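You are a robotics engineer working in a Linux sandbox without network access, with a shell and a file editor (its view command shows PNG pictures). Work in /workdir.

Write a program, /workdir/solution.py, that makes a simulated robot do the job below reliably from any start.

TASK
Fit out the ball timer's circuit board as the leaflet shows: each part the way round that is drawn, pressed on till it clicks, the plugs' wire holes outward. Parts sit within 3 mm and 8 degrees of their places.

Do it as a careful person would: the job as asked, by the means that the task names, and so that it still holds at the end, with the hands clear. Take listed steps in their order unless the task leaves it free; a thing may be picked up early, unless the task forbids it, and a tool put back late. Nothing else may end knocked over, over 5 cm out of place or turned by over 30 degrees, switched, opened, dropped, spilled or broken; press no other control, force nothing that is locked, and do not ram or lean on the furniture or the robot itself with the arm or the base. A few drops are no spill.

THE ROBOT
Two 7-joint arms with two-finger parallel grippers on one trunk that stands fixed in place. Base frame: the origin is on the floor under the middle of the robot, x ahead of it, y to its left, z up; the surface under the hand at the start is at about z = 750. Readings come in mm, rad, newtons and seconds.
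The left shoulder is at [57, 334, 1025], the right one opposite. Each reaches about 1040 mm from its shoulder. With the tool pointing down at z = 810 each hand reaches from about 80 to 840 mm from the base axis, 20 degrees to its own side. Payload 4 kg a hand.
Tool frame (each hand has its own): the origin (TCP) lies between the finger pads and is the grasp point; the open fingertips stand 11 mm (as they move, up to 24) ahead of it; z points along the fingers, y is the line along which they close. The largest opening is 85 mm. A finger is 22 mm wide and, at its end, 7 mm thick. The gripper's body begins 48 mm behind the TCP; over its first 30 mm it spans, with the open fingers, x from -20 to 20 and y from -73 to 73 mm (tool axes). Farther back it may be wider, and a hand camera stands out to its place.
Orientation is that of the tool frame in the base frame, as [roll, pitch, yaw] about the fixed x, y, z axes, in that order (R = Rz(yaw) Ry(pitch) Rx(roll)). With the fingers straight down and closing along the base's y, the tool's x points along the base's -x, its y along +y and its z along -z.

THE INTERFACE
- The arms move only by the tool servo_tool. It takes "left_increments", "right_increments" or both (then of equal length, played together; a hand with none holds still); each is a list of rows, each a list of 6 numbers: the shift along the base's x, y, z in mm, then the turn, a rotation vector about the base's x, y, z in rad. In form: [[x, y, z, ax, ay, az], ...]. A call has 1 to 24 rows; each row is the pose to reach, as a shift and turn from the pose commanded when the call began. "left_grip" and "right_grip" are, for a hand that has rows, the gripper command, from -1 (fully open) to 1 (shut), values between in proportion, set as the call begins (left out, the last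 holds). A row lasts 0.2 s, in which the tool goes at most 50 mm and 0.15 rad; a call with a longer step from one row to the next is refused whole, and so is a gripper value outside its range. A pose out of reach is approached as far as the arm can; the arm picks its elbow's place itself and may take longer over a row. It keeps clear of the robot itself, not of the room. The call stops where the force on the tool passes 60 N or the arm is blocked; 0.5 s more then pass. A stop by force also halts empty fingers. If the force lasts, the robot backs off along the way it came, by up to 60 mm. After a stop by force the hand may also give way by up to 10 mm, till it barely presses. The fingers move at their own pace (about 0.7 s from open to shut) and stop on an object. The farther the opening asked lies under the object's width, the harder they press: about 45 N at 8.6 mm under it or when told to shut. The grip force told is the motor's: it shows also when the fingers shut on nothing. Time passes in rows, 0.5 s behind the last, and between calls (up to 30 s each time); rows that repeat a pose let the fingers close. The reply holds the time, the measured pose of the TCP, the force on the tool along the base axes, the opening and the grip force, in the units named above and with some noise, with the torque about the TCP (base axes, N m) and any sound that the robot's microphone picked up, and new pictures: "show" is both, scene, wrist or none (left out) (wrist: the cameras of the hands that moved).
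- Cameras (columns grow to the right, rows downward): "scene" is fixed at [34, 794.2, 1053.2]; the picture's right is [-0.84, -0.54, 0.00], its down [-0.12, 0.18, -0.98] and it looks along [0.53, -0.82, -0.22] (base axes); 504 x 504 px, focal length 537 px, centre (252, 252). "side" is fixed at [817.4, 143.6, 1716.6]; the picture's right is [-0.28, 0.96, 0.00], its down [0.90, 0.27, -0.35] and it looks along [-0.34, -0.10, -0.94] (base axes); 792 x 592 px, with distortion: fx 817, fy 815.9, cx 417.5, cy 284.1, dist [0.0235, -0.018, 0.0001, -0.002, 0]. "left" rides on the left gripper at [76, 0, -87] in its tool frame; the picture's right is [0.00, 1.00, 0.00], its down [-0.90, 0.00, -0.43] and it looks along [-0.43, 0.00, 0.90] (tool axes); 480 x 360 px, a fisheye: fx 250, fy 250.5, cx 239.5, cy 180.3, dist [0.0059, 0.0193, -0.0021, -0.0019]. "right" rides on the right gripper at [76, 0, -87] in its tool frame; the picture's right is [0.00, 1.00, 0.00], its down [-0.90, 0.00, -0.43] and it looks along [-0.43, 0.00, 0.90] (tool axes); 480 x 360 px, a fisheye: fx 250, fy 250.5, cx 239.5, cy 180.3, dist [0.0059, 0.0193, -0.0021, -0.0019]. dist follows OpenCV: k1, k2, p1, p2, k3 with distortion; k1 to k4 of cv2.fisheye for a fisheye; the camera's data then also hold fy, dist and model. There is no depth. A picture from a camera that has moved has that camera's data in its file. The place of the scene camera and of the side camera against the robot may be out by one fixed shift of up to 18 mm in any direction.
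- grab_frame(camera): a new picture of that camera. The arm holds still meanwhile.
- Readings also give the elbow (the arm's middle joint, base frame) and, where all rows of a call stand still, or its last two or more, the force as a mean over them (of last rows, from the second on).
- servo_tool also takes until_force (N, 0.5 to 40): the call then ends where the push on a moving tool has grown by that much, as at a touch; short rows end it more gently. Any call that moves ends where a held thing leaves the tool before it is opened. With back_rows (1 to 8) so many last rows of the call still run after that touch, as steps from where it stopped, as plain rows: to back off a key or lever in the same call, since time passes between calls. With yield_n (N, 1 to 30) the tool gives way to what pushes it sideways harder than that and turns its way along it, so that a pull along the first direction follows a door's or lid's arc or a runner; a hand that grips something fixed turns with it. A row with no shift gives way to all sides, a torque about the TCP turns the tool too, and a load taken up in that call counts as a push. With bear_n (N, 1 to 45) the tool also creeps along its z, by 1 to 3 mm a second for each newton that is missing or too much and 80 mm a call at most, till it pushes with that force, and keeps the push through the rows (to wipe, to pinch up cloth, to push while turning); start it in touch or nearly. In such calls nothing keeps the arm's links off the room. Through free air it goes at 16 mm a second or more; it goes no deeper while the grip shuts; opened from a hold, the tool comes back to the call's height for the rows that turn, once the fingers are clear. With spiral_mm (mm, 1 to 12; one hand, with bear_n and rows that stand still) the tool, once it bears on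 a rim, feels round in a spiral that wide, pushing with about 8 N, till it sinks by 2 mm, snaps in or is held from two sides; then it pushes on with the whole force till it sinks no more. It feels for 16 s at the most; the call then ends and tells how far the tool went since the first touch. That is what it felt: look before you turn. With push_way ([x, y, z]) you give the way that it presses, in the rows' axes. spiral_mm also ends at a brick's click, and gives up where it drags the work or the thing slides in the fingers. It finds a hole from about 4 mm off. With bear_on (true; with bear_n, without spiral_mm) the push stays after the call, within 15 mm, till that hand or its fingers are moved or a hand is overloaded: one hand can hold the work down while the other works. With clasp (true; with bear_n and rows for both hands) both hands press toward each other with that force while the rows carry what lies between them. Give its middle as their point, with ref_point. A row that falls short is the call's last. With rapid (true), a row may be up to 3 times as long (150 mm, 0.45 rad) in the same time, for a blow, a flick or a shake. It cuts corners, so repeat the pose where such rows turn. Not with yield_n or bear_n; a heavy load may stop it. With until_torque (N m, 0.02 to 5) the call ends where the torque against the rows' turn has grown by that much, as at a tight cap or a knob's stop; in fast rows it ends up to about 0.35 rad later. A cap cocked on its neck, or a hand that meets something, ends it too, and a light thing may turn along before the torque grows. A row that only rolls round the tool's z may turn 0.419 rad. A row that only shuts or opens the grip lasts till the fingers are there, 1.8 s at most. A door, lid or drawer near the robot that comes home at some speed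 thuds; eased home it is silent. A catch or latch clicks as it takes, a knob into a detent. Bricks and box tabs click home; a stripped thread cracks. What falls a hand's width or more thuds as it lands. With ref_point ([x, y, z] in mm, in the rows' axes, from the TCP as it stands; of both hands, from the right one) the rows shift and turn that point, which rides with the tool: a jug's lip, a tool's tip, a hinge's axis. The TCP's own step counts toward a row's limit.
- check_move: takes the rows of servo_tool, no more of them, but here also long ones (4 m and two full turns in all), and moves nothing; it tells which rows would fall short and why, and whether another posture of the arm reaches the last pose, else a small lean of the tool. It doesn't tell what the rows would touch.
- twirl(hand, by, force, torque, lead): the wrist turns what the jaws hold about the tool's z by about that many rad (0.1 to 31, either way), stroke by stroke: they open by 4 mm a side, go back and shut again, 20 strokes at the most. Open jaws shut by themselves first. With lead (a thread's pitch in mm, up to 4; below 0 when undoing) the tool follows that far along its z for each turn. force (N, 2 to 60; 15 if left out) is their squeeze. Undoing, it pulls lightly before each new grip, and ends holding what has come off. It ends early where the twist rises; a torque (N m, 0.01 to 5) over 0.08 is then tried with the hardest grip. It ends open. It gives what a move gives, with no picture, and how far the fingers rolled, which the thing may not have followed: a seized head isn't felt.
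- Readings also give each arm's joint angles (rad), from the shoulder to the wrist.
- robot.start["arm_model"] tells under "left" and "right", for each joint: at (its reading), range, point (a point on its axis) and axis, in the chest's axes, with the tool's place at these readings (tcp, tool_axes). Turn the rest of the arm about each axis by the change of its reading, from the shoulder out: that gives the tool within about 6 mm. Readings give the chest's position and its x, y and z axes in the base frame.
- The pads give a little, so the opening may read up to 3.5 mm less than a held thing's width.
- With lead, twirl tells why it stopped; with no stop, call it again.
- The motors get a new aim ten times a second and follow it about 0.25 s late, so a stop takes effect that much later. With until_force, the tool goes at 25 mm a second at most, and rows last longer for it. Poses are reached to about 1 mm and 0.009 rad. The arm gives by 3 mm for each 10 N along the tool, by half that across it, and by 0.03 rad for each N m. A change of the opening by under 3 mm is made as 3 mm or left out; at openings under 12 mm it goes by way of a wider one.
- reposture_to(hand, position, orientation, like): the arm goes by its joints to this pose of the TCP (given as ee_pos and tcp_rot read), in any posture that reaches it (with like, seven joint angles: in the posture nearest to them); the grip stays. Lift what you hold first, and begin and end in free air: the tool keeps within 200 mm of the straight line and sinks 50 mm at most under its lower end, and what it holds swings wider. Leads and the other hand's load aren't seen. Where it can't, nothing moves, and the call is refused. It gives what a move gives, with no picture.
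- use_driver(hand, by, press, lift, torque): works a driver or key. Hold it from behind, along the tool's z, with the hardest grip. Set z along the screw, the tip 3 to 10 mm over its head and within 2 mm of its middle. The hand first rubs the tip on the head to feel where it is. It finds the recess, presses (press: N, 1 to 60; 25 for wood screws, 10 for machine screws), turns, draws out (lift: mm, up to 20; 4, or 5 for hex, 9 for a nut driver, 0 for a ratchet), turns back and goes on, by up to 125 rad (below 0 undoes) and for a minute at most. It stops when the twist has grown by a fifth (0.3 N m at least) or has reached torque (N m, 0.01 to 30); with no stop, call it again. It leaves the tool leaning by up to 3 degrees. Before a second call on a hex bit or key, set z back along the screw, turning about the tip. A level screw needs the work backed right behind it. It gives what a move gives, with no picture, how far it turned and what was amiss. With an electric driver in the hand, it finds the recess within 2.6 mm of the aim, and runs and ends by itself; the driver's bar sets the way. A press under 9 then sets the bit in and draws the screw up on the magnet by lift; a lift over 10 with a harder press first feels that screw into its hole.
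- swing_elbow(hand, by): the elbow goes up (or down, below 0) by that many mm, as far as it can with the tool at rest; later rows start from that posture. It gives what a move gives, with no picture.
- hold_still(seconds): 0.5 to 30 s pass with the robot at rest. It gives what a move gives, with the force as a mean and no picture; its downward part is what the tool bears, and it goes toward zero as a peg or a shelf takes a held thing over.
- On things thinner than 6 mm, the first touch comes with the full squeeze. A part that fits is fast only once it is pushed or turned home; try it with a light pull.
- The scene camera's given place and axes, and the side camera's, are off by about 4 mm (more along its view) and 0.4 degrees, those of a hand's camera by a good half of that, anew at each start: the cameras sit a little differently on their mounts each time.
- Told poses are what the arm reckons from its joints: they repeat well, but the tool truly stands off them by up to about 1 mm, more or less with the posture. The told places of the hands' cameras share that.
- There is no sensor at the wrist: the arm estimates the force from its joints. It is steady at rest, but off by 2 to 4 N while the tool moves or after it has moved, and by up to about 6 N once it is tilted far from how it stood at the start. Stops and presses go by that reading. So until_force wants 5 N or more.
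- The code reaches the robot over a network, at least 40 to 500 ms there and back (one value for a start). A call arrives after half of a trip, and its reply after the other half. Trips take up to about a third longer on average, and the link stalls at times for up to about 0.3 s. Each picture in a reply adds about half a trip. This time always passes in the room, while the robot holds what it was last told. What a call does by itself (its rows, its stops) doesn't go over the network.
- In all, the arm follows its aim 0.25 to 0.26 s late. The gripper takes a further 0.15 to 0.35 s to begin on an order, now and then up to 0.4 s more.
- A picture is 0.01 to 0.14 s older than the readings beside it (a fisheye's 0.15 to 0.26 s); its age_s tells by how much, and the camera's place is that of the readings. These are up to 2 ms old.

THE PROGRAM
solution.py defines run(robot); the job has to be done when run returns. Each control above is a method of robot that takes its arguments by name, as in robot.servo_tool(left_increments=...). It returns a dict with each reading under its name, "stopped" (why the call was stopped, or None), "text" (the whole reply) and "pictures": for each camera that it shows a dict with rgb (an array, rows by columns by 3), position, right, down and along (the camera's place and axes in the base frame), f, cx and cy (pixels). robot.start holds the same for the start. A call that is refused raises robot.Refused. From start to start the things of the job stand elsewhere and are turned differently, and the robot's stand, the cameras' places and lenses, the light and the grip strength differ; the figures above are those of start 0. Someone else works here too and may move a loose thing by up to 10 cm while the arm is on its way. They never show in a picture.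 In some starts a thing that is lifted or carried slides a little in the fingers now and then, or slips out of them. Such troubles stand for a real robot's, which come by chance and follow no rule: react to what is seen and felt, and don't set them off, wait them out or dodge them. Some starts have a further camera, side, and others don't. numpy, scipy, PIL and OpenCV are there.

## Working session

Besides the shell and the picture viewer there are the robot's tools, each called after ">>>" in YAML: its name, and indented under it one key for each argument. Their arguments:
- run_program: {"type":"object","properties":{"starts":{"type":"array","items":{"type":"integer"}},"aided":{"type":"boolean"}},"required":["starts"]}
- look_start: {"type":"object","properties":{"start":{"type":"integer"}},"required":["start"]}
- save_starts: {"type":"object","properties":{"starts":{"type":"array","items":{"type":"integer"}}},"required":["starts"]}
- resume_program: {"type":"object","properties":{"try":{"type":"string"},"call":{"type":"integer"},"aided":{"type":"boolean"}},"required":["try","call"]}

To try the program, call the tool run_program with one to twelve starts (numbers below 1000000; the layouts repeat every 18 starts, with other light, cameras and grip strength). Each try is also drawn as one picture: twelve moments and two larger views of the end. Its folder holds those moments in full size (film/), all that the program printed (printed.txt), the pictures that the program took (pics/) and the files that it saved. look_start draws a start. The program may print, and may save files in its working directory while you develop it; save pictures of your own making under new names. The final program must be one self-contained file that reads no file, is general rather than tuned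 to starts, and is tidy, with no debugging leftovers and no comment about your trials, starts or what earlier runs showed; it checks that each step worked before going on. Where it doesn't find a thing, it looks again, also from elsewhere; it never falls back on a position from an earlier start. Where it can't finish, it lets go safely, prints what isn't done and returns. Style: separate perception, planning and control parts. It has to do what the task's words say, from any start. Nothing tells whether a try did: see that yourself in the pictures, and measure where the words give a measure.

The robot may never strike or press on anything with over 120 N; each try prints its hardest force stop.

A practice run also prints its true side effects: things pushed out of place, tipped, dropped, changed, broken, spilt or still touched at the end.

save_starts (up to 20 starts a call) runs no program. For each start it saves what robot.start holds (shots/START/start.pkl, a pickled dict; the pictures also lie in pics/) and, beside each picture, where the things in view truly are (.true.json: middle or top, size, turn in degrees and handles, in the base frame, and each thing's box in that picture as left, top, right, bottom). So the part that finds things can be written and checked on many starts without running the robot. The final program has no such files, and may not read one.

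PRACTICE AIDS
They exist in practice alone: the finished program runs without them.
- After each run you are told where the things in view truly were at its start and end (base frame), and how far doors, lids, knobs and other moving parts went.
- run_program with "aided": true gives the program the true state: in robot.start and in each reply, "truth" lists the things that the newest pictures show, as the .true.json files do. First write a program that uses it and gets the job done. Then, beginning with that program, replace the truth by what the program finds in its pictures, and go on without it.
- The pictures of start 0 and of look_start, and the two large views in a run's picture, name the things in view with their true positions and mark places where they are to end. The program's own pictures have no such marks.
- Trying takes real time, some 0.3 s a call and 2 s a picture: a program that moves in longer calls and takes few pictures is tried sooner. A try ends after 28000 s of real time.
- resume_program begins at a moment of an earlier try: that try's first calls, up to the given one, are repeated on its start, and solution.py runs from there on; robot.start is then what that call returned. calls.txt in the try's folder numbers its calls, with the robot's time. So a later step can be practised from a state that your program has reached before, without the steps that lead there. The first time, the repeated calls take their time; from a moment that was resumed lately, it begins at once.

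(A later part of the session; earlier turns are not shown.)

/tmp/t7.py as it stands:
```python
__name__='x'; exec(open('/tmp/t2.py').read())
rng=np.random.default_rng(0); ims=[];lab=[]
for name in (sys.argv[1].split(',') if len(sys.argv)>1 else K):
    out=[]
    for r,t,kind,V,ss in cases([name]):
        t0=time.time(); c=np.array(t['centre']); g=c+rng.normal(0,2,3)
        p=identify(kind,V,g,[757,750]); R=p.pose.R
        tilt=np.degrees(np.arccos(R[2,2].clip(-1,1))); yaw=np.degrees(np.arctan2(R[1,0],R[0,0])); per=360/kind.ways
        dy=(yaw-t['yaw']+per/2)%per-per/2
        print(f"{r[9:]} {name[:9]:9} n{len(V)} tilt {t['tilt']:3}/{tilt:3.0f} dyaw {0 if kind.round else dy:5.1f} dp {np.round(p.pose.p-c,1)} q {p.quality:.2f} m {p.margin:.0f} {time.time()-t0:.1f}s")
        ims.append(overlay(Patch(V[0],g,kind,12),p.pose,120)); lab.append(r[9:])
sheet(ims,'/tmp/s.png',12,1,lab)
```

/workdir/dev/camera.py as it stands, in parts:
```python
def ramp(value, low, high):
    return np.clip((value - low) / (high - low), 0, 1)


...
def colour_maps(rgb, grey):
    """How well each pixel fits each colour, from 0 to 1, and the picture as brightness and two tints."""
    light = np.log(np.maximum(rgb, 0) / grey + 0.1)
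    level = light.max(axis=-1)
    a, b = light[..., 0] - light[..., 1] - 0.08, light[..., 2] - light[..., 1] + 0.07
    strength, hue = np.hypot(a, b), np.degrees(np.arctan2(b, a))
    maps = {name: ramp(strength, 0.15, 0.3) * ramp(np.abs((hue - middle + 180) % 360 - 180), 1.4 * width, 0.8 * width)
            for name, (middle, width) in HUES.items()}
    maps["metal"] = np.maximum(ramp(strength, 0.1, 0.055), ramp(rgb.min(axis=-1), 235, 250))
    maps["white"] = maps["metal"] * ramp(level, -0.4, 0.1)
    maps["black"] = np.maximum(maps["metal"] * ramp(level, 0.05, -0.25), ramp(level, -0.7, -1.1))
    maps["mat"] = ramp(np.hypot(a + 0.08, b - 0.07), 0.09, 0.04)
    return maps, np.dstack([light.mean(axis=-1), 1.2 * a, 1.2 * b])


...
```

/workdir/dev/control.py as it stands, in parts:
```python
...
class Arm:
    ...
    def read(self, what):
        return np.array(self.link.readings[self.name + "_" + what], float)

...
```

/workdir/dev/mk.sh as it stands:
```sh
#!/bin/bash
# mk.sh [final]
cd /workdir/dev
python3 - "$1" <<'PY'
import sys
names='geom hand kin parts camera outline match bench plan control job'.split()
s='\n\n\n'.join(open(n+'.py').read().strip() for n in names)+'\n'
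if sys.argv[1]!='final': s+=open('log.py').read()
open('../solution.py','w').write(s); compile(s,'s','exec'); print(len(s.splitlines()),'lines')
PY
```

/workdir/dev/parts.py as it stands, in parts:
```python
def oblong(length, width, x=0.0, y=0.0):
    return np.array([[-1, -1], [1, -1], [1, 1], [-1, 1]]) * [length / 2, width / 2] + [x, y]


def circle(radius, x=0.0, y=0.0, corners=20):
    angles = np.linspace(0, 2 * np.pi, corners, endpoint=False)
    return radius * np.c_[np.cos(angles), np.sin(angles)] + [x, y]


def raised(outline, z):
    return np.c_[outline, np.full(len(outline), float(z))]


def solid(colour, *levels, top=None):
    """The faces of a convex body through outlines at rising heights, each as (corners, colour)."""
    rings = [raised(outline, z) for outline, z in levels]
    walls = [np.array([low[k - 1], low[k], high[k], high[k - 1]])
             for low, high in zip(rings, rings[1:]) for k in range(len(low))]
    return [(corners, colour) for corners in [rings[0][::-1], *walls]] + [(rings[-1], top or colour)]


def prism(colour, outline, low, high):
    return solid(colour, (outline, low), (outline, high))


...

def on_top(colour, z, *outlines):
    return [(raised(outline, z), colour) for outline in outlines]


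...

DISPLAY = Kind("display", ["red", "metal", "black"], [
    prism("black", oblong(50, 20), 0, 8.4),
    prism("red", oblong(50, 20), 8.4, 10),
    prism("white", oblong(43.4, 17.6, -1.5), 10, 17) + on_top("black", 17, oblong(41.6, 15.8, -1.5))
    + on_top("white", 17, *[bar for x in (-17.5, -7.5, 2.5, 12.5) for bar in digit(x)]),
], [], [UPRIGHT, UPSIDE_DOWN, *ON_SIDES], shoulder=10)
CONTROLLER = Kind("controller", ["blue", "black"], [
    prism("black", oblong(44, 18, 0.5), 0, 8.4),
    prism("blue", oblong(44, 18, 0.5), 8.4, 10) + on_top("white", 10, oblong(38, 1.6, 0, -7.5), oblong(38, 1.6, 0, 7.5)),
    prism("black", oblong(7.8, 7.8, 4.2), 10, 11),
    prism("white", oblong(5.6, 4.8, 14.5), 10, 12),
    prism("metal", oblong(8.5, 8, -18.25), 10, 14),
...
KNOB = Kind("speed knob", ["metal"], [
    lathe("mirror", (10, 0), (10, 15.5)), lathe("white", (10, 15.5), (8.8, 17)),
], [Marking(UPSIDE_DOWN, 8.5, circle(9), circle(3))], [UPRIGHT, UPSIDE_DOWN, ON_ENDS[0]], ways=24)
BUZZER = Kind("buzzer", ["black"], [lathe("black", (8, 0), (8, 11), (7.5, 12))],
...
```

View /tmp/s.png

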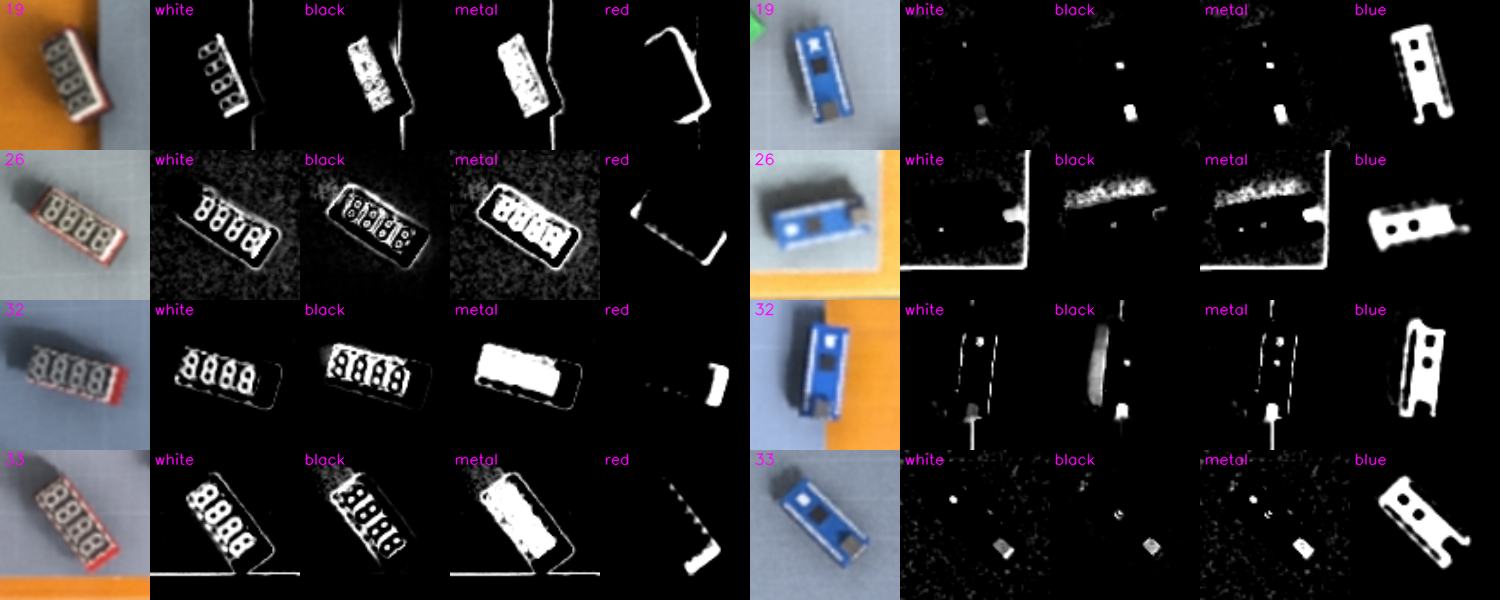

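```bash
cd /workdir/dev; python3 - <<'EOF'
s=open('parts.py').read()
s=s.replace('prism("black", oblong(50, 20), 0, 8.4)','prism("dark", oblong(50, 20), 0, 8.4)').replace('prism("black", oblong(44, 18, 0.5), 0, 8.4)','prism("dark", oblong(44, 18, 0.5), 0, 8.4)')
s=s.replace('''prism("white", oblong(43.4, 17.6, -1.5), 10, 17) + on_top("black", 17, oblong(41.6, 15.8, -1.5))
    + on_top("white", 17,''','''prism("pale", oblong(43.4, 17.6, -1.5), 10, 17) + on_top("glass", 17, oblong(41.6, 15.8, -1.5))
    + on_top("metal", 17,''')
s=s.replace('on_top("white", 10, oblong(38','on_top("pins", 10, oblong(38').replace('prism("black", oblong(7.8','prism("dark", oblong(7.8').replace('prism("white", oblong(5.6','prism("pale", oblong(5.6')
s=s.replace('["red", "metal", "black"]','["red", "metal"]').replace('["blue", "black"]','["blue", "black"]')
open('parts.py','w').write(s)
s=open('camera.py').read()
s=s.replace('''    maps["mat"] = ramp(np.hypot(a + 0.08, b - 0.07), 0.09, 0.04)
''','''    maps["glass"] = (maps["metal"] + maps["black"]) / 2
    maps["dark"] = np.maximum(maps["black"], 0.2 + 0.6 * ramp(level, -0.1, -0.6))
    maps["pale"] = np.maximum(maps["white"], 0.2 + 0.6 * ramp(light.min(axis=-1), 0.05, 0.35))
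''')
open('camera.py','w').write(s)
EOF
python3 /tmp/t9.py | grep -v board | grep -o "con[0-9.]*\|dis[0-9.]*\|FALSE.*" | paste -sd' ' | sed 's/MISSED \[\]/\n/g'; python3 /tmp/t7.py "display module,controller module" | cut -c1-100
```

```text
con0.54 dis0.30 FALSE ['contro0.17/0.00[ 77. -63.]'] 
 dis0.40 con0.38 FALSE [] 
 dis0.49 con0.51 FALSE ['contro0.20/0.00[-298.  -59.]'] 
 dis0.51 con0.56 FALSE [] 
 dis0.47 con0.59 FALSE ['contro0.21/0.00[-304. -128.]'] 
 dis0.44 con0.39 FALSE ['displa0.16/0.00[-101.  -12.]', 'contro0.14/0.00[-116.  -30.]', 'contro0.17/0.00[ 41. -66.]'] 
 dis0.42 con0.49 FALSE [] 
 dis0.47 con0.47 FALSE ['contro0.47/0.00[-184. -123.]'] 
 con0.52 dis0.37 FALSE ['contro0.14/0.00[-301. -115.]', 'contro0.11/0.00[-348.  -63.]'] 
 con0.53 dis0.33 FALSE [] 

19 display m n4 tilt  14/ 17 dyaw   1.0 dp [-0.7  0.2  0.5] q 0.50 m 99 5.4s
26 display m n2 tilt   0/  0 dyaw   1.0 dp [-0.  -1.6  1.2] q 0.49 m inf 2.4s
20 display m n2 tilt   0/  0 dyaw   1.0 dp [-0.9  0.1  1. ] q 0.52 m inf 2.5s
21 display m n2 tilt   0/  0 dyaw  -0.0 dp [0.7 0.  0. ] q 0.54 m inf 2.3s
23 display m n2 tilt   0/  0 dyaw   1.0 dp [-0.2  0.6  0.5] q 0.52 m inf 2.3s
25 display m n2 tilt   0/  0 dyaw   0.0 dp [-0.5  0.4 -0.5] q 0.50 m inf 2.5s
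30 display m n2 tilt   0/  0 dyaw   0.0 dp [-0.4  0.3  1.5] q 0.51 m inf 2.5s
32 display m n2 tilt   0/  0 dyaw   1.0 dp [-0.5 -1.6 -0.5] q 0.47 m inf 2.5s
33 display m n2 tilt   0/  0 dyaw   1.0 dp [ 0.1 -0.8  1.2] q 0.52 m inf 2.6s
19 controlle n2 tilt   0/  0 dyaw  -1.0 dp [-0.1  0.6  0. ] q 0.63 m inf 2.3s
26 controlle n2 tilt   0/  0 dyaw  -1.0 dp [ 0.5  0.6 -1. ] q 0.51 m inf 2.3s
20 controlle n2 tilt   0/  0 dyaw   1.0 dp [ 0.1 -0.1  0.2] q 0.57 m inf 2.2s
21 controlle n2 tilt   0/  0 dyaw   1.0 dp [-0.3  0.2  1. ] q 0.62 m inf 2.3s
23 controlle n2 tilt   0/  0 dyaw  -1.0 dp [ 0.2  0.7 -0.8] q 0.60 m inf 2.2s
24 controlle n2 tilt   0/  0 dyaw   0.0 dp [-1.3  1.1 -1. ] q 0.53 m inf 2.2s
25 controlle n2 tilt   0/  0 dyaw   0.0 dp [-0.1  0.2 -0.5] q 0.54 m inf 2.2s
30 controlle n2 tilt   0/  0 dyaw  -1.0 dp [ 0.4 -0.1  0.5] q 0.51 m inf 2.2s
32 controlle n2 tilt   0/  0 dyaw   1.0 dp [ 0.8 -0.3 -0.5] q 0.57 m inf 2.2s
33 controlle n2 tilt   0/  0 dyaw  -1.0 dp [ 0.4 -0.5  0.5] q 0.66 m inf 2.3s
```

```bash
cd /workdir/dev; python3 - <<'EOF'
s=open('parts.py').read()
a=s.index('def solid('); b=s.index('def on_top(')
s=s[:a]+'''def solid(colour, *levels, bottom=None):
    """The faces of a convex body through outlines at rising heights, each as (corners, colour)."""
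    rings = [raised(outline, z) for outline, z in levels]
    walls = [np.array([low[k - 1], low[k], high[k], high[k - 1]])
             for low, high in zip(rings, rings[1:]) for k in range(len(low))]
    return [(rings[0][::-1], bottom or colour)] + [(corners, colour) for corners in [*walls, rings[-1]]]


def prism(colour, outline, low, high, bottom=None):
    return solid(colour, (outline, low), (outline, high), bottom=bottom)


def lathe(colour, *levels):
    return solid(colour, *[(circle(radius), z) for radius, z in levels])


'''+s[b:]
s=s.replace('0, 8.4)','0, 8.4, bottom="black")')
s=s.replace('''    lathe("mirror", (10, 0), (10, 15.5)), lathe("white", (10, 15.5), (8.8, 17)),
]''','''    lathe("metal", (8.8, 0), (10, 1)), lathe("mirror", (10, 1), (10, 15.5)), lathe("metal", (10, 15.5), (8.8, 17)),
]''')
open('parts.py','w').write(s)
EOF
python3 /tmp/t9.py | grep -v board | grep -o "con[0-9.]*\|dis[0-9.]*\|spe[0-9.]*\|FALSE.*" | paste -sd' ' | sed 's/MISSED \[\]/\n/g'; python3 /tmp/t7.py "speed knob" | cut -c1-100; ./mk.sh
```

```text
con0.54 dis0.30 spe0.85 FALSE ['contro0.17/0.00[ 77. -63.]'] 
 dis0.40 con0.38 spe0.78 FALSE [] 
 dis0.49 con0.51 spe0.94 FALSE [] 
 dis0.51 con0.56 spe0.73 FALSE [] 
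 dis0.47 con0.59 spe0.88 FALSE ['contro0.13/0.00[-302. -127.]'] 
 dis0.44 con0.39 spe0.95 FALSE ['contro0.12/0.00[ 41. -66.]', 'contro0.10/0.00[-101.   -8.]'] 
 dis0.42 con0.49 spe0.73 FALSE ['displa0.13/0.00[-82. -55.]'] 
 dis0.47 con0.47 spe0.60 FALSE ['contro0.21/0.00[-180. -131.]'] 
 con0.52 dis0.37 spe0.73 FALSE [] 
 con0.53 dis0.33 spe0.90 FALSE [] 

19 speed kno n2 tilt   0/  0 dyaw   0.0 dp [-0.5 -0.5 -0.5] q 0.81 m 27 0.4s
26 speed kno n2 tilt   0/  0 dyaw   0.0 dp [-0.5 -2.1  0. ] q 0.72 m 26 0.4s
20 speed kno n2 tilt   0/  0 dyaw   0.0 dp [-0.9 -0.9 -0.5] q 0.84 m 25 0.4s
21 speed kno n2 tilt   0/  0 dyaw   0.0 dp [ 0.7 -0.2  1.2] q 0.82 m 24 0.3s
23 speed kno n2 tilt   0/  0 dyaw   0.0 dp [0.3 0.1 0.8] q 0.85 m 22 0.4s
24 speed kno n2 tilt   0/  0 dyaw   0.0 dp [-0.2  0.4 -0.5] q 0.90 m 24 0.5s
25 speed kno n2 tilt   0/  0 dyaw   0.0 dp [-0.4  0.1 -0.5] q 0.82 m 27 0.4s
30 speed kno n2 tilt   0/  0 dyaw   0.0 dp [-0.8 -0.3 -0.5] q 0.75 m 24 0.4s
32 speed kno n2 tilt   0/  0 dyaw   0.0 dp [-0.4 -2.3 -0.2] q 0.80 m 23 0.4s
33 speed kno n2 tilt   0/  0 dyaw   0.0 dp [-0.1 -1.7 -0.5] q 0.84 m 24 0.4s
1508 lines
```

>>> run_program:
  starts: [0,1]
  aided: true

```text
start 0: the program ran to its end; ended at 1017 s after 469 calls; force stops 0; side effects: none; picture: runs/012_start0/film.png
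truly, at the start (base frame, mm): display module middle [688.0, 306.0, 765.0], turned 96.0 degrees; controller module middle [674.0, -167.0, 764.0], turned -12.0 degrees; relay middle [475.0, 122.0, 765.0], turned 175.0 degrees; relay middle [496.0, -212.0, 765.0], turned 3.0 degrees; red lamp middle [486.0, 75.0, 763.0], turned 31.0 degrees; green lamp middle [532.0, 187.0, 763.0], turned -94.0 degrees; buzzer middle [563.0, 263.0, 763.0], turned 162.0 degrees; speed knob middle [506.0, 17.0, 765.0], turned -92.0 degrees; yellow button cap middle [579.0, 413.0, 755.0], turned 38.0 degrees; white button cap middle [492.0, 219.0, 762.0], turned -159.0 degrees; terminal plug middle [510.0, 101.0, 764.0], turned -83.0 degrees; terminal plug middle [652.0, -254.0, 764.0], turned 42.0 degrees; grey work board middle [590.0, 60.0, 753.0], turned -90.0 degrees; timer circuit board middle [640.0, 60.0, 770.0], turned -90.0 degrees; ball timer leaflet middle [822.0, 30.0, 883.0], turned -90.0 degrees; craft stick middle [745.0, -350.0, 751.0], turned -78.0 degrees
truly, at the end (base frame, mm): display module middle [675.0, 112.0, 786.0], turned -90.0 degrees; controller module middle [637.0, 112.0, 785.0], turned -90.0 degrees; relay middle [675.0, 20.0, 785.0], turned -91.0 degrees; relay middle [639.0, 19.0, 785.0], turned -91.0 degrees; red lamp middle [675.0, 58.0, 787.0], turned 41.0 degrees; green lamp middle [639.0, 57.0, 787.0], turned -71.0 degrees; buzzer middle [602.0, 17.0, 783.0], turned 161.0 degrees; speed knob middle [602.0, 57.0, 786.0], turned -167.0 degrees; yellow button cap middle [602.0, 129.0, 783.0], turned 90.0 degrees; white button cap middle [602.0, 95.0, 782.0], turned -1.0 degrees; terminal plug middle [627.0, -18.0, 785.0], turned -90.0 degrees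; terminal plug middle [669.0, -18.0, 784.0], turned -90.0 degrees
truly, parts that move: space key slides from 0 (shut) to 2 (open) mm: -0 at the start, -0 to -0 on the way, -0 at the end; carrying handle turns from 0 (shut) to 90 (open) degrees: 0 at the start, 0 to 0 on the way, 0 at the end; ctrl key slides from 0 (shut) to 2 (open) mm: -0 at the start, -0 to -0 on the way, -0 at the end; fn key slides from 0 (shut) to 2 (open) mm: -0 at the start, -0 to -0 on the way, -0 at the end; alt key slides from 0 (shut) to 2 (open) mm: -0 at the start, -0 to -0 on the way, -0 at the end; left shift key slides from 0 (shut) to 2 (open) mm: -0 at the start, -0 to -0 on the way, -0 at the end; N key slides from 0 (shut) to 2 (open) mm: -0 at the start, -0 to -0 on the way, -0 at the end; M key slides from 0 (shut) to 2 (open) mm: -0 at the start, -0 to -0 on the way, -0 at the end
All parts are fitted.

start 1: the program ran to its end; ended at 1917 s after 825 calls; force stops 0; side effects: none; picture: runs/012_start1/film.png
truly, at the start (base frame, mm): display module middle [634.0, 262.0, 763.0], turned 23.0 degrees; controller module middle [598.0, -319.0, 764.0], turned 15.0 degrees; relay middle [547.0, -368.0, 765.0], turned 96.0 degrees; relay middle [596.0, -195.0, 765.0], turned 30.0 degrees; red lamp middle [646.0, 194.0, 763.0], turned -4.0 degrees; green lamp middle [555.0, -406.0, 763.0], turned 14.0 degrees; buzzer middle [588.0, -123.0, 763.0], turned -124.0 degrees; speed knob middle [547.0, 146.0, 765.0], turned 88.0 degrees; yellow button cap middle [607.0, -245.0, 762.0], turned 52.0 degrees; white button cap middle [605.0, -25.0, 762.0], turned 58.0 degrees; terminal plug middle [624.0, -278.0, 764.0], turned -51.0 degrees; terminal plug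 middle [746.0, -263.0, 764.0], turned 130.0 degrees; grey work board middle [640.0, -90.0, 753.0], turned -90.0 degrees; timer circuit board middle [690.0, -90.0, 770.0], turned -90.0 degrees
truly, at the end (base frame, mm): display module middle [723.0, -42.0, 786.0], turned -95.0 degrees; controller module middle [685.0, -38.0, 784.0], turned -95.0 degrees; relay middle [679.0, -131.0, 785.0], turned -95.0 degrees; relay middle [715.0, -134.0, 785.0], turned -96.0 degrees; red lamp middle [718.0, -96.0, 787.0], turned 81.0 degrees; green lamp middle [682.0, -93.0, 787.0], turned -40.0 degrees; buzzer middle [642.0, -129.0, 783.0], turned -161.0 degrees; speed knob middle [646.0, -90.0, 786.0], turned 15.0 degrees; yellow button cap middle [652.0, -18.0, 783.0], turned 85.0 degrees; white button cap middle [649.0, -52.0, 783.0], turned -95.0 degrees; terminal plug middle [556.0, -166.0, 764.0], turned -90.0 degrees; terminal plug middle [706.0, -171.0, 785.0], turned -92.0 degrees; cardboard sheet middle [620.0, 632.0, 751.0], turned -82.0 degrees
truly, parts that move: ctrl key slides from 0 (shut) to 2 (open) mm: -0 at the start, -0 to -0 on the way, -0 at the end; fn key slides from 0 (shut) to 2 (open) mm: -0 at the start, -0 to -0 on the way, -0 at the end; alt key slides from 0 (shut) to 2 (open) mm: -0 at the start, -0 to -0 on the way, -0 at the end; left shift key slides from 0 (shut) to 2 (open) mm: -0 at the start, -0 to -0 on the way, -0 at the end; carrying handle turns from 0 (shut) to 90 (open) degrees: 0 at the start, 0 to 0 on the way, 0 at the end
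Not done: the terminal plug at GATE B.
```

```bash
cd /workdir; cut -c1-260 runs/012_start0/log.txt | head -150
```

```text
22    board share 0.31 moved [-3.1 -7.4  0.6] yaw 90.5 err [-2.6 -8.5  0.6]
22    board share 0.81 moved [-0.4 -0.2  1.1] yaw -90.1 err [ 0.2 -1.4  1.1]
22 == DISPLAY
39    reposture
55    board share 0.66 moved [-1.   0.6 -3.3] yaw -90.7 err [-0.9 -0.8 -2.2]
55   survey ['displ0.40', 'contr0.56', 'termi0.86', 'termi0.85', 'relay0.64', 'relay0.62', 'speed0.83', 'green0.81', 'red l0.80', 'white0.85', 'buzze0.71', 'yello0.67'] [(array([-0.9, -1.4, -0.8]), 2), (array([ 2.4, -0.4, -1.1]), 0)]
75   ident #8 n2 q 0.39 margin inf err [ 0.7 -0.6 -0.7] tilt 0/0 dyaw 0
75   plan L seat lean 0>0 w20+16 cost 0.4 cover 0.72 to [675.8 110.8 783.3]
92    pick #9 q 0.43 moved [-1.2  1.4  0. ] turn -1 | was err [ 0.7 -0.6 -0.7] tilt 0/0 dyaw 0 | now err [-0.8  0.4 -0.7] tilt 0/0 dyaw -1
101    picked gap 19.9
110    board share 0.81 moved [-0.1  0.2  0.3] yaw -90.7 err [-0.9 -0.6 -1.9]
110    seat #10 q 0.41 moved [0.4 0.7 0.3] turn 0 | was err [-0.6 -1.1 -0.6] tilt 0/1 dyaw -1 | now err [ 0.2 -0.7 -0.9] tilt 0/1 dyaw -1
123    > 25 stopped in row 2 (left hand): it sank and bears again, or is held from two sides; the commanded pose is now the measured one ['heard: snap']
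123    pressed True off [-2.4  0.7  1.9] turn [ 0.1 -2.3  0.1] gap 19.9
126 == CONTROLLER
154    reposture
155   ident #12 n2 q 0.61 margin inf err [ 0.4  0.5 -1.2] tilt 0/0 dyaw 0
155   plan R seat lean 10>10 w45+16 cost 0.7 cover 0.57 to [637.8 111.3 781.8]
164    pick #13 q 0.63 moved [-1.7 -0.9 -0.3] turn 1 | was err [ 0.4  0.5 -1.2] tilt 0/0 dyaw 0 | now err [-0.8 -1.  -1.2] tilt 0/0 dyaw 1
174    picked gap 44.9
182    board share 0.64 moved [-0.9  0.3  0.5] yaw -90.4 err [-0.8 -0.5 -1.7]
182    seat #14 q 0.51 moved [-1.2 -1.  -0.9] turn 0 | was err [ 0.9 -1.7 -0.9] tilt 0/0 dyaw 0 | now err [-0.4 -0.6 -0.2] tilt 0/0 dyaw 0
195    > 25 stopped in row 2 (right hand): it sank and bears again, or is held from two sides; the commanded pose is now the measured one ['heard: snap']
195    pressed True off [-1.5 -0.9  1.6] turn [ 1.2 -1.5  0.7] gap 44.9
198 == FEED
212    reposture
222   ident #16 n2 q 0.79 margin 54 err [-0.8  0.  -1.2] tilt 0/0 dyaw -1
222   plan L seat lean 0>0 w15+16 cost 0.3 cover 0.82 to [674.6  18.8 782.8]
231    pick #17 q 0.80 moved [ 0.2 -0.3 -0. ] turn 0 | was err [-0.8  0.  -1.2] tilt 0/0 dyaw -1 | now err [-0.6  0.3 -1.2] tilt 0/0 dyaw -1
240    picked gap 15.1
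247    board share 0.81 moved [0.5 0.1 1.1] yaw -90.4 err [ 0.6 -0.7 -1.1]
247    seat #18 q 0.39 moved [-0.2  1.5 -0.1] turn -3 | was err [-0.6  0.3 -0.5] tilt 0/1 dyaw 0 | now err [ 0.9  0.  -0.3] tilt 3/1 dyaw 0
258    > 25 stopped in row 2 (left hand): it sank and bears again, or is held from two sides; the commanded pose is now the measured one ['heard: snap']
258    pressed True off [0.  1.2 1.9] turn [-0.4 -1.3  0.1] gap 14.9
261 == LIFT
274    reposture
287   ident #20 n2 q 0.84 margin 62 err [ 0.2 -1.3 -1.2] tilt 0/0 dyaw 1
287   plan R seat lean 0>0 w19+16 cost 0.2 cover 0.82 to [638.6  19.2 782.8]
294    pick #21 q 0.83 moved [-0.5  0.2  0. ] turn 0 | was err [ 0.2 -1.3 -1.2] tilt 0/0 dyaw 1 | now err [ 0.5 -1.8 -1.2] tilt 0/0 dyaw 1
303    picked gap 18.7
310    board share 0.61 moved [-1.9  1.2  1. ] yaw -90.5 err [-1.8  0.5 -1.2]
310    seat #22 q 0.55 moved [-0.6  0.2 -0.4] turn -1 | was err [-0.7 -1.  -1.8] tilt 0/0 dyaw 0 | now err [-1.3 -1.3 -1.3] tilt 1/0 dyaw 0
319    > 25 stopped in row 2 (right hand): it sank and bears again, or is held from two sides; the commanded pose is now the measured one ['heard: snap']
319    pressed True off [-0.3 -1.   0.6] turn [ 0.4 -0.4 -0.2] gap 18.7
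322 == RED
330   ident #24 n2 q 0.81 margin 82 err [-0.2 -1.1 -1. ] tilt 104/104 dyaw 0
330   plan R stage lean 0>0 w13+16 cost 2.6 cover 0.99 to [517.7 -59.2 760.9]
337    pick #25 q 0.79 moved [ 0.2  0.7 -0. ] turn 0 | was err [-0.2 -1.1 -1. ] tilt 104/104 dyaw 0 | now err [ 0.5 -1.1 -1. ] tilt 104/104 dyaw 0
347    picked gap 12.7
356    touch 2.0 gap 12.7
376    reposture
377   ident #27 n2 q 0.74 margin 89 err [-0.4 -1.2 -1. ] tilt 104/104 dyaw 0
377   plan R stage lean 58>-33 w13+16 cost 2.4 cover 0.62 to [517.7 -59.2 771. ]
395    reposture
396    pick #28 q 0.85 moved [ 0.2 -0.5  0.3] turn 0 | was err [-0.4 -1.2 -1. ] tilt 104/104 dyaw 0 | now err [ 0.1 -0.9 -1. ] tilt 104/104 dyaw 0
406    picked gap 12.5
420    touch 1.6 gap 12.5
433   ident #30 n2 q 0.75 margin 99 err [ 0.1 -1.1 -1.2] tilt 0/0 dyaw 0
433   plan L seat lean 0>0 w13+16 cost 0.5 cover 0.72 to [675.1  56.8 784.8]
448    pick #31 q 0.69 moved [-0.2  1.8 -0. ] turn 0 | was err [ 0.1 -1.1 -1.2] tilt 0/0 dyaw 0 | now err [ 0.4  0.7 -1.2] tilt 0/0 dyaw 0
458    picked gap 13.2
469    board share 0.69 moved [-0.7  0.5 -0.2] yaw -90.5 err [-0.6  0.7 -2.4]
469    seat #32 q 0.46 moved [-0.6  0.8 -0.4] turn -5 | was err [ 0.  -1.4 -3.3] tilt 0/1 dyaw 0 | now err [ 0.7 -2.  -2.9] tilt 5/1 dyaw 0
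476    > 25 stopped in row 2 (left hand): it sank and bears again, or is held from two sides; the commanded pose is now the measured one ['heard: snap']
476    pressed True off [-0.2  0.  -0.6] turn [-0.2  0.1  0.4] gap 12.7
479 == GREEN
488   ident #34 n2 q 0.78 margin 83 err [ 0.   0.5 -1. ] tilt 104/104 dyaw 0
488   plan R stage lean 58>-33 w13+16 cost 2.6 cover 0.62 to [502.7 -59.1 771. ]
510    pick #35 q 0.84 moved [0.  0.3 0. ] turn 0 | was err [ 0.   0.5 -1. ] tilt 104/104 dyaw 0 | now err [ 0.3  0.3 -1. ] tilt 104/104 dyaw 0
520    picked gap 12.7
534    touch 1.5 gap 12.5
553    reposture
554   ident #37 n2 q 0.67 margin 77 err [-0.1 -1.3 -1.2] tilt 0/0 dyaw 0
554   plan R seat lean 0>0 w13+16 cost 0.5 cover 0.72 to [639.1  57.2 784.8]
564    pick #38 q 0.77 moved [-1.5  0.7 -0. ] turn 0 | was err [-0.1 -1.3 -1.2] tilt 0/0 dyaw 0 | now err [ 1.4 -0.5 -1.2] tilt 0/0 dyaw 0
573    picked gap 12.7
582    board share 0.69 moved [-1.8  0.1  0.5] yaw -90.3 err [-1.7  0.4 -1.7]
582    seat #39 q 0.53 moved [-0.8 -1.3 -0.6] turn -6 | was err [-0.3 -0.5 -1.5] tilt 0/3 dyaw 0 | now err [-1.1  0.7 -1. ] tilt 6/3 dyaw 0
588    > 25 stopped in row 2 (right hand): it sank and bears again, or is held from two sides; the commanded pose is now the measured one ['heard: snap']
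588    pressed True off [-1.2 -0.9  0.2] turn [-0.1 -1.3  0.4] gap 12.5
591 == SPEED
602   ident #41 n2 q 0.81 margin 22 err [-0.4 -0.6 -0.7] tilt 0/0 dyaw 0
602   plan R seat lean 0>0 w20+16 cost 0.2 cover 0.83 to [602.1  57.7 783.3]
610    pick #42 q 0.79 moved [-2.   0.3  0. ] turn 0 | was err [-0.4 -0.6 -0.7] tilt 0/0 dyaw 0 | now err [ 1.6 -0.1 -0.7] tilt 0/0 dyaw 0
619    picked gap 19.7
624    board share 0.69 moved [-0.3 -1.5  0.4] yaw -90.6 err [-0.2 -1.2 -1.8]
624    seat #43 q 0.52 moved [0.2 0.7 0.1] turn -1 | was err [ 1.3 -2.3 -2.3] tilt 0/0 dyaw 0 | now err [ 1.8 -1.7 -2.5] tilt 1/0 dyaw 0
632    > 25 stopped in row 2 (right hand): it sank and bears again, or is held from two sides; the commanded pose is now the measured one ['heard: snap']
632    pressed True off [ 0.8 -2.9 -0.6] turn [ 0.3 -0.   0.4] gap 19.2
636 == BUZZER
648    reposture
658   ident #45 n2 q 0.70 margin 12 err [-0.6  0.2 -1.2] tilt 0/0 dyaw 0
664   ident #46 n3 q 0.66 margin 14 err [-0.6 -0.  -1.2] tilt 0/0 dyaw 0
675   ident #47 n4 q 0.60 margin 11 err [-0.3  0.2 -1.2] tilt 0/0 dyaw 0
693   ident #48 n5 q 0.56 margin 14 err [-0.1 -0.  -1.2] tilt 0/0 dyaw 0
706   ident #49 n6 q 0.54 margin 13 err [-0.3  0.2 -1.2] tilt 0/0 dyaw 0
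706   plan L seat lean 0>-0 w16+16 cost 0.3 cover 0.77 to [601.6  17.7 780.8]
714    pick #50 q 0.67 moved [-1.2  0.   0. ] turn 0 | was err [-0.3  0.2 -1.2] tilt 0/0 dyaw 0 | now err [ 0.9  0.2 -1.2] tilt 0/0 dyaw 0
723    picked gap 15.6
728    board share 0.63 moved [1.2 0.1 0.8] yaw -90.6 err [ 1.3  0.4 -1.4]
728    seat #51 q 0.43 moved [ 0.2 -0.   0.1] turn 8 | was err [ 0.7  0.1 -1.8] tilt 0/1 dyaw 0 | now err [ 0.5  0.1 -1.9] tilt 8/1 dyaw 0
735    > 25 stopped in row 2 (left hand): it sank and bears again, or is held from two sides; the commanded pose is now the measured one ['heard: snap']
735    pressed True off [ 1.9 -0.3 -0.3] turn [-0.3 -0.3 -0. ] gap 15.6
738 == YELLOW
748   ident #53 n2 q 0.76 margin 24 err [-0.7 -0.2 -0.7] tilt 0/0 dyaw -2
748   plan L seat lean -20>-20 w13+16 cost 1.3 cover 0.37 to [603.  129.7 780.3]
763    pick #54 q 0.76 moved [-2.4  0.9  0.9] turn 4 | was err [-0.7 -0.2 -0.7] tilt 0/0 dyaw -2 | now err [ 1.5 -1.7 -0.7] tilt 0/0 dyaw 2
772    picked gap 13.2
791    board share 0.67 moved [ 1.  -0.2  0.8] yaw -90.8 err [ 1.2  0.1 -1.4]
791    seat #55 q 0.33 moved [ 0.2 -0.3  0.1] turn 6 | was err [ 1.3 -0.2 -0.7] tilt 0/1 dyaw -0 | now err [ 1.2 -0.4 -0.9] tilt 6/1 dyaw -0
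799    > 25 stopped in row 2 (left hand): it sank and bears again, or is held from two sides; the commanded pose is now the measured one ['heard: snap']
799    pressed True off [-0.5 -0.4  0.7] turn [-0.2 -1.3  0. ] gap 13.2
801 == WHITE
810   ident #57 n2 q 0.81 margin 25 err [-0.1  0.3 -0.7] tilt 0/0 dyaw -1
810   plan L seat lean 0>-0 w13+16 cost 0.4 cover 0.75 to [602.6  95.7 780.3]
823    pick #58 q 0.81 moved [-1.2  0.4  0. ] turn 0 | was err [-0.1  0.3 -0.7] tilt 0/0 dyaw -1 | now err [ 0.6 -0.7 -0.7] tilt 0/0 dyaw -1
833    picked gap 12.7
839    >  stopped in row 5 (left hand): the held thing left the tool; the commanded pose is now the measured one []
839    GO FAILED left [602.6  95.7 825.6] [545.6 160.4 851.6]
839    SEAT FAILED gap 0.0
850   ident #60 n2 q 0.78 margin 24 err [-0.6 -0.6 -0.7] tilt 0/0 dyaw 0
850   plan L seat lean 0>-0 w13+16 cost 0.4 cover 0.75 to [602.6  95.7 780.3]
857    pick #61 q 0.94 moved [-1.8  0.1 -0. ] turn 1 | was err [-0.6 -0.6 -0.7] tilt 0/0 dyaw 0 | now err [-0.1  1.1 -0.7] tilt 0/0 dyaw 1
866    picked gap 13.2
871    board share 0.75 moved [-0.1  0.1  0.1] yaw -90.6 err [ 0.1  0.3 -2. ]
871    seat #62 q 0.16 moved [1.2 0.7 0.9] turn 0 | was err [0.7 0.4 0.6] tilt 0/0 dyaw -0 | now err [-0.5  1.2 -0.3] tilt 0/0 dyaw -0
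877    > 25 stopped in row 2 (left hand): it sank and bears again, or is held from two sides; the commanded pose is now the measured one ['heard: snap']
877    pressed True off [ 0.6 -0.7  3. ] turn [0.  0.6 0.4] gap 12.7
880 == GATE A
899   ident #64 n2 q 0.77 margin 60 err [-0.5 -0.4 -0.7] tilt 0/0 dyaw 0
899   plan R seat lean 0>0 w16+16 cost 0.3 cover 0.81 to [668.2 -19.1 782.3]
914    pick #65 q 0.92 moved [-2.1  0.1  0. ] turn 0 | was err [-0.5 -0.4 -0.7] tilt 0/0 dyaw 0 | now err [ 1.   1.1 -0.7] tilt 0/0 dyaw 0
923    picked gap 16.1
933    board share 0.51 moved [ 0.1 -0.7  0.7] yaw -90.4 err [ 0.2 -0.5 -1.4]
933    seat #66 q 0.52 moved [ 1.2 -0.3  0.9] turn -2 | was err [-0.5 -3.8 -2.4] tilt 0/0 dyaw -1 | now err [-0.8 -2.5 -3.2] tilt 2/0 dyaw -1
943    > 25 stopped in row 2 (right hand): it sank and bears again, or is held from two sides; the commanded pose is now the measured one ['heard: snap']
943    pressed True off [ 1.2 -3.3 -0.4] turn [ 0.4 -0.8  0.3] gap 16.1
946 == GATE B
963   ident #68 n2 q 0.78 margin 51 err [-0.4  0.2 -0.7] tilt 0/0 dyaw -1
963   plan L seat lean 0>0 w16+16 cost 0.3 cover 0.81 to [626.2 -18.6 782.3]
975    pick #69 q 0.85 moved [-0.3  0.7 -0. ] turn 0 | was err [-0.4  0.2 -0.7] tilt 0/0 dyaw -1 | now err [ 0.4 -0.  -0.7] tilt 0/0 dyaw -1
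984    picked gap 16.1
990    board share 0.70 moved [1.4 0.8 0.5] yaw -90.4 err [ 1.5  1.1 -1.7]
990    seat #70 q 0.48 moved [ 0.  -0.3 -0. ] turn -1 | was err [ 0.4 -0.3 -1.3] tilt 0/1 dyaw -1 | now err [ 0.1 -0.3 -1.3] tilt 1/1 dyaw -1
999    > 25 stopped in row 2 (left hand): it sank and bears again, or is held from two sides; the commanded pose is now the measured one ['heard: snap']
999    pressed True off [0.4 0.6 0.7] turn [-1.4 -1.7  0.1] gap 16.1
1017    reposture
1017 end real 1059 pics 71 [(array([-2.1, -0.5, -0.7]), 15), (array([ 2.1, -0.6, -1.1]), 1)]
```

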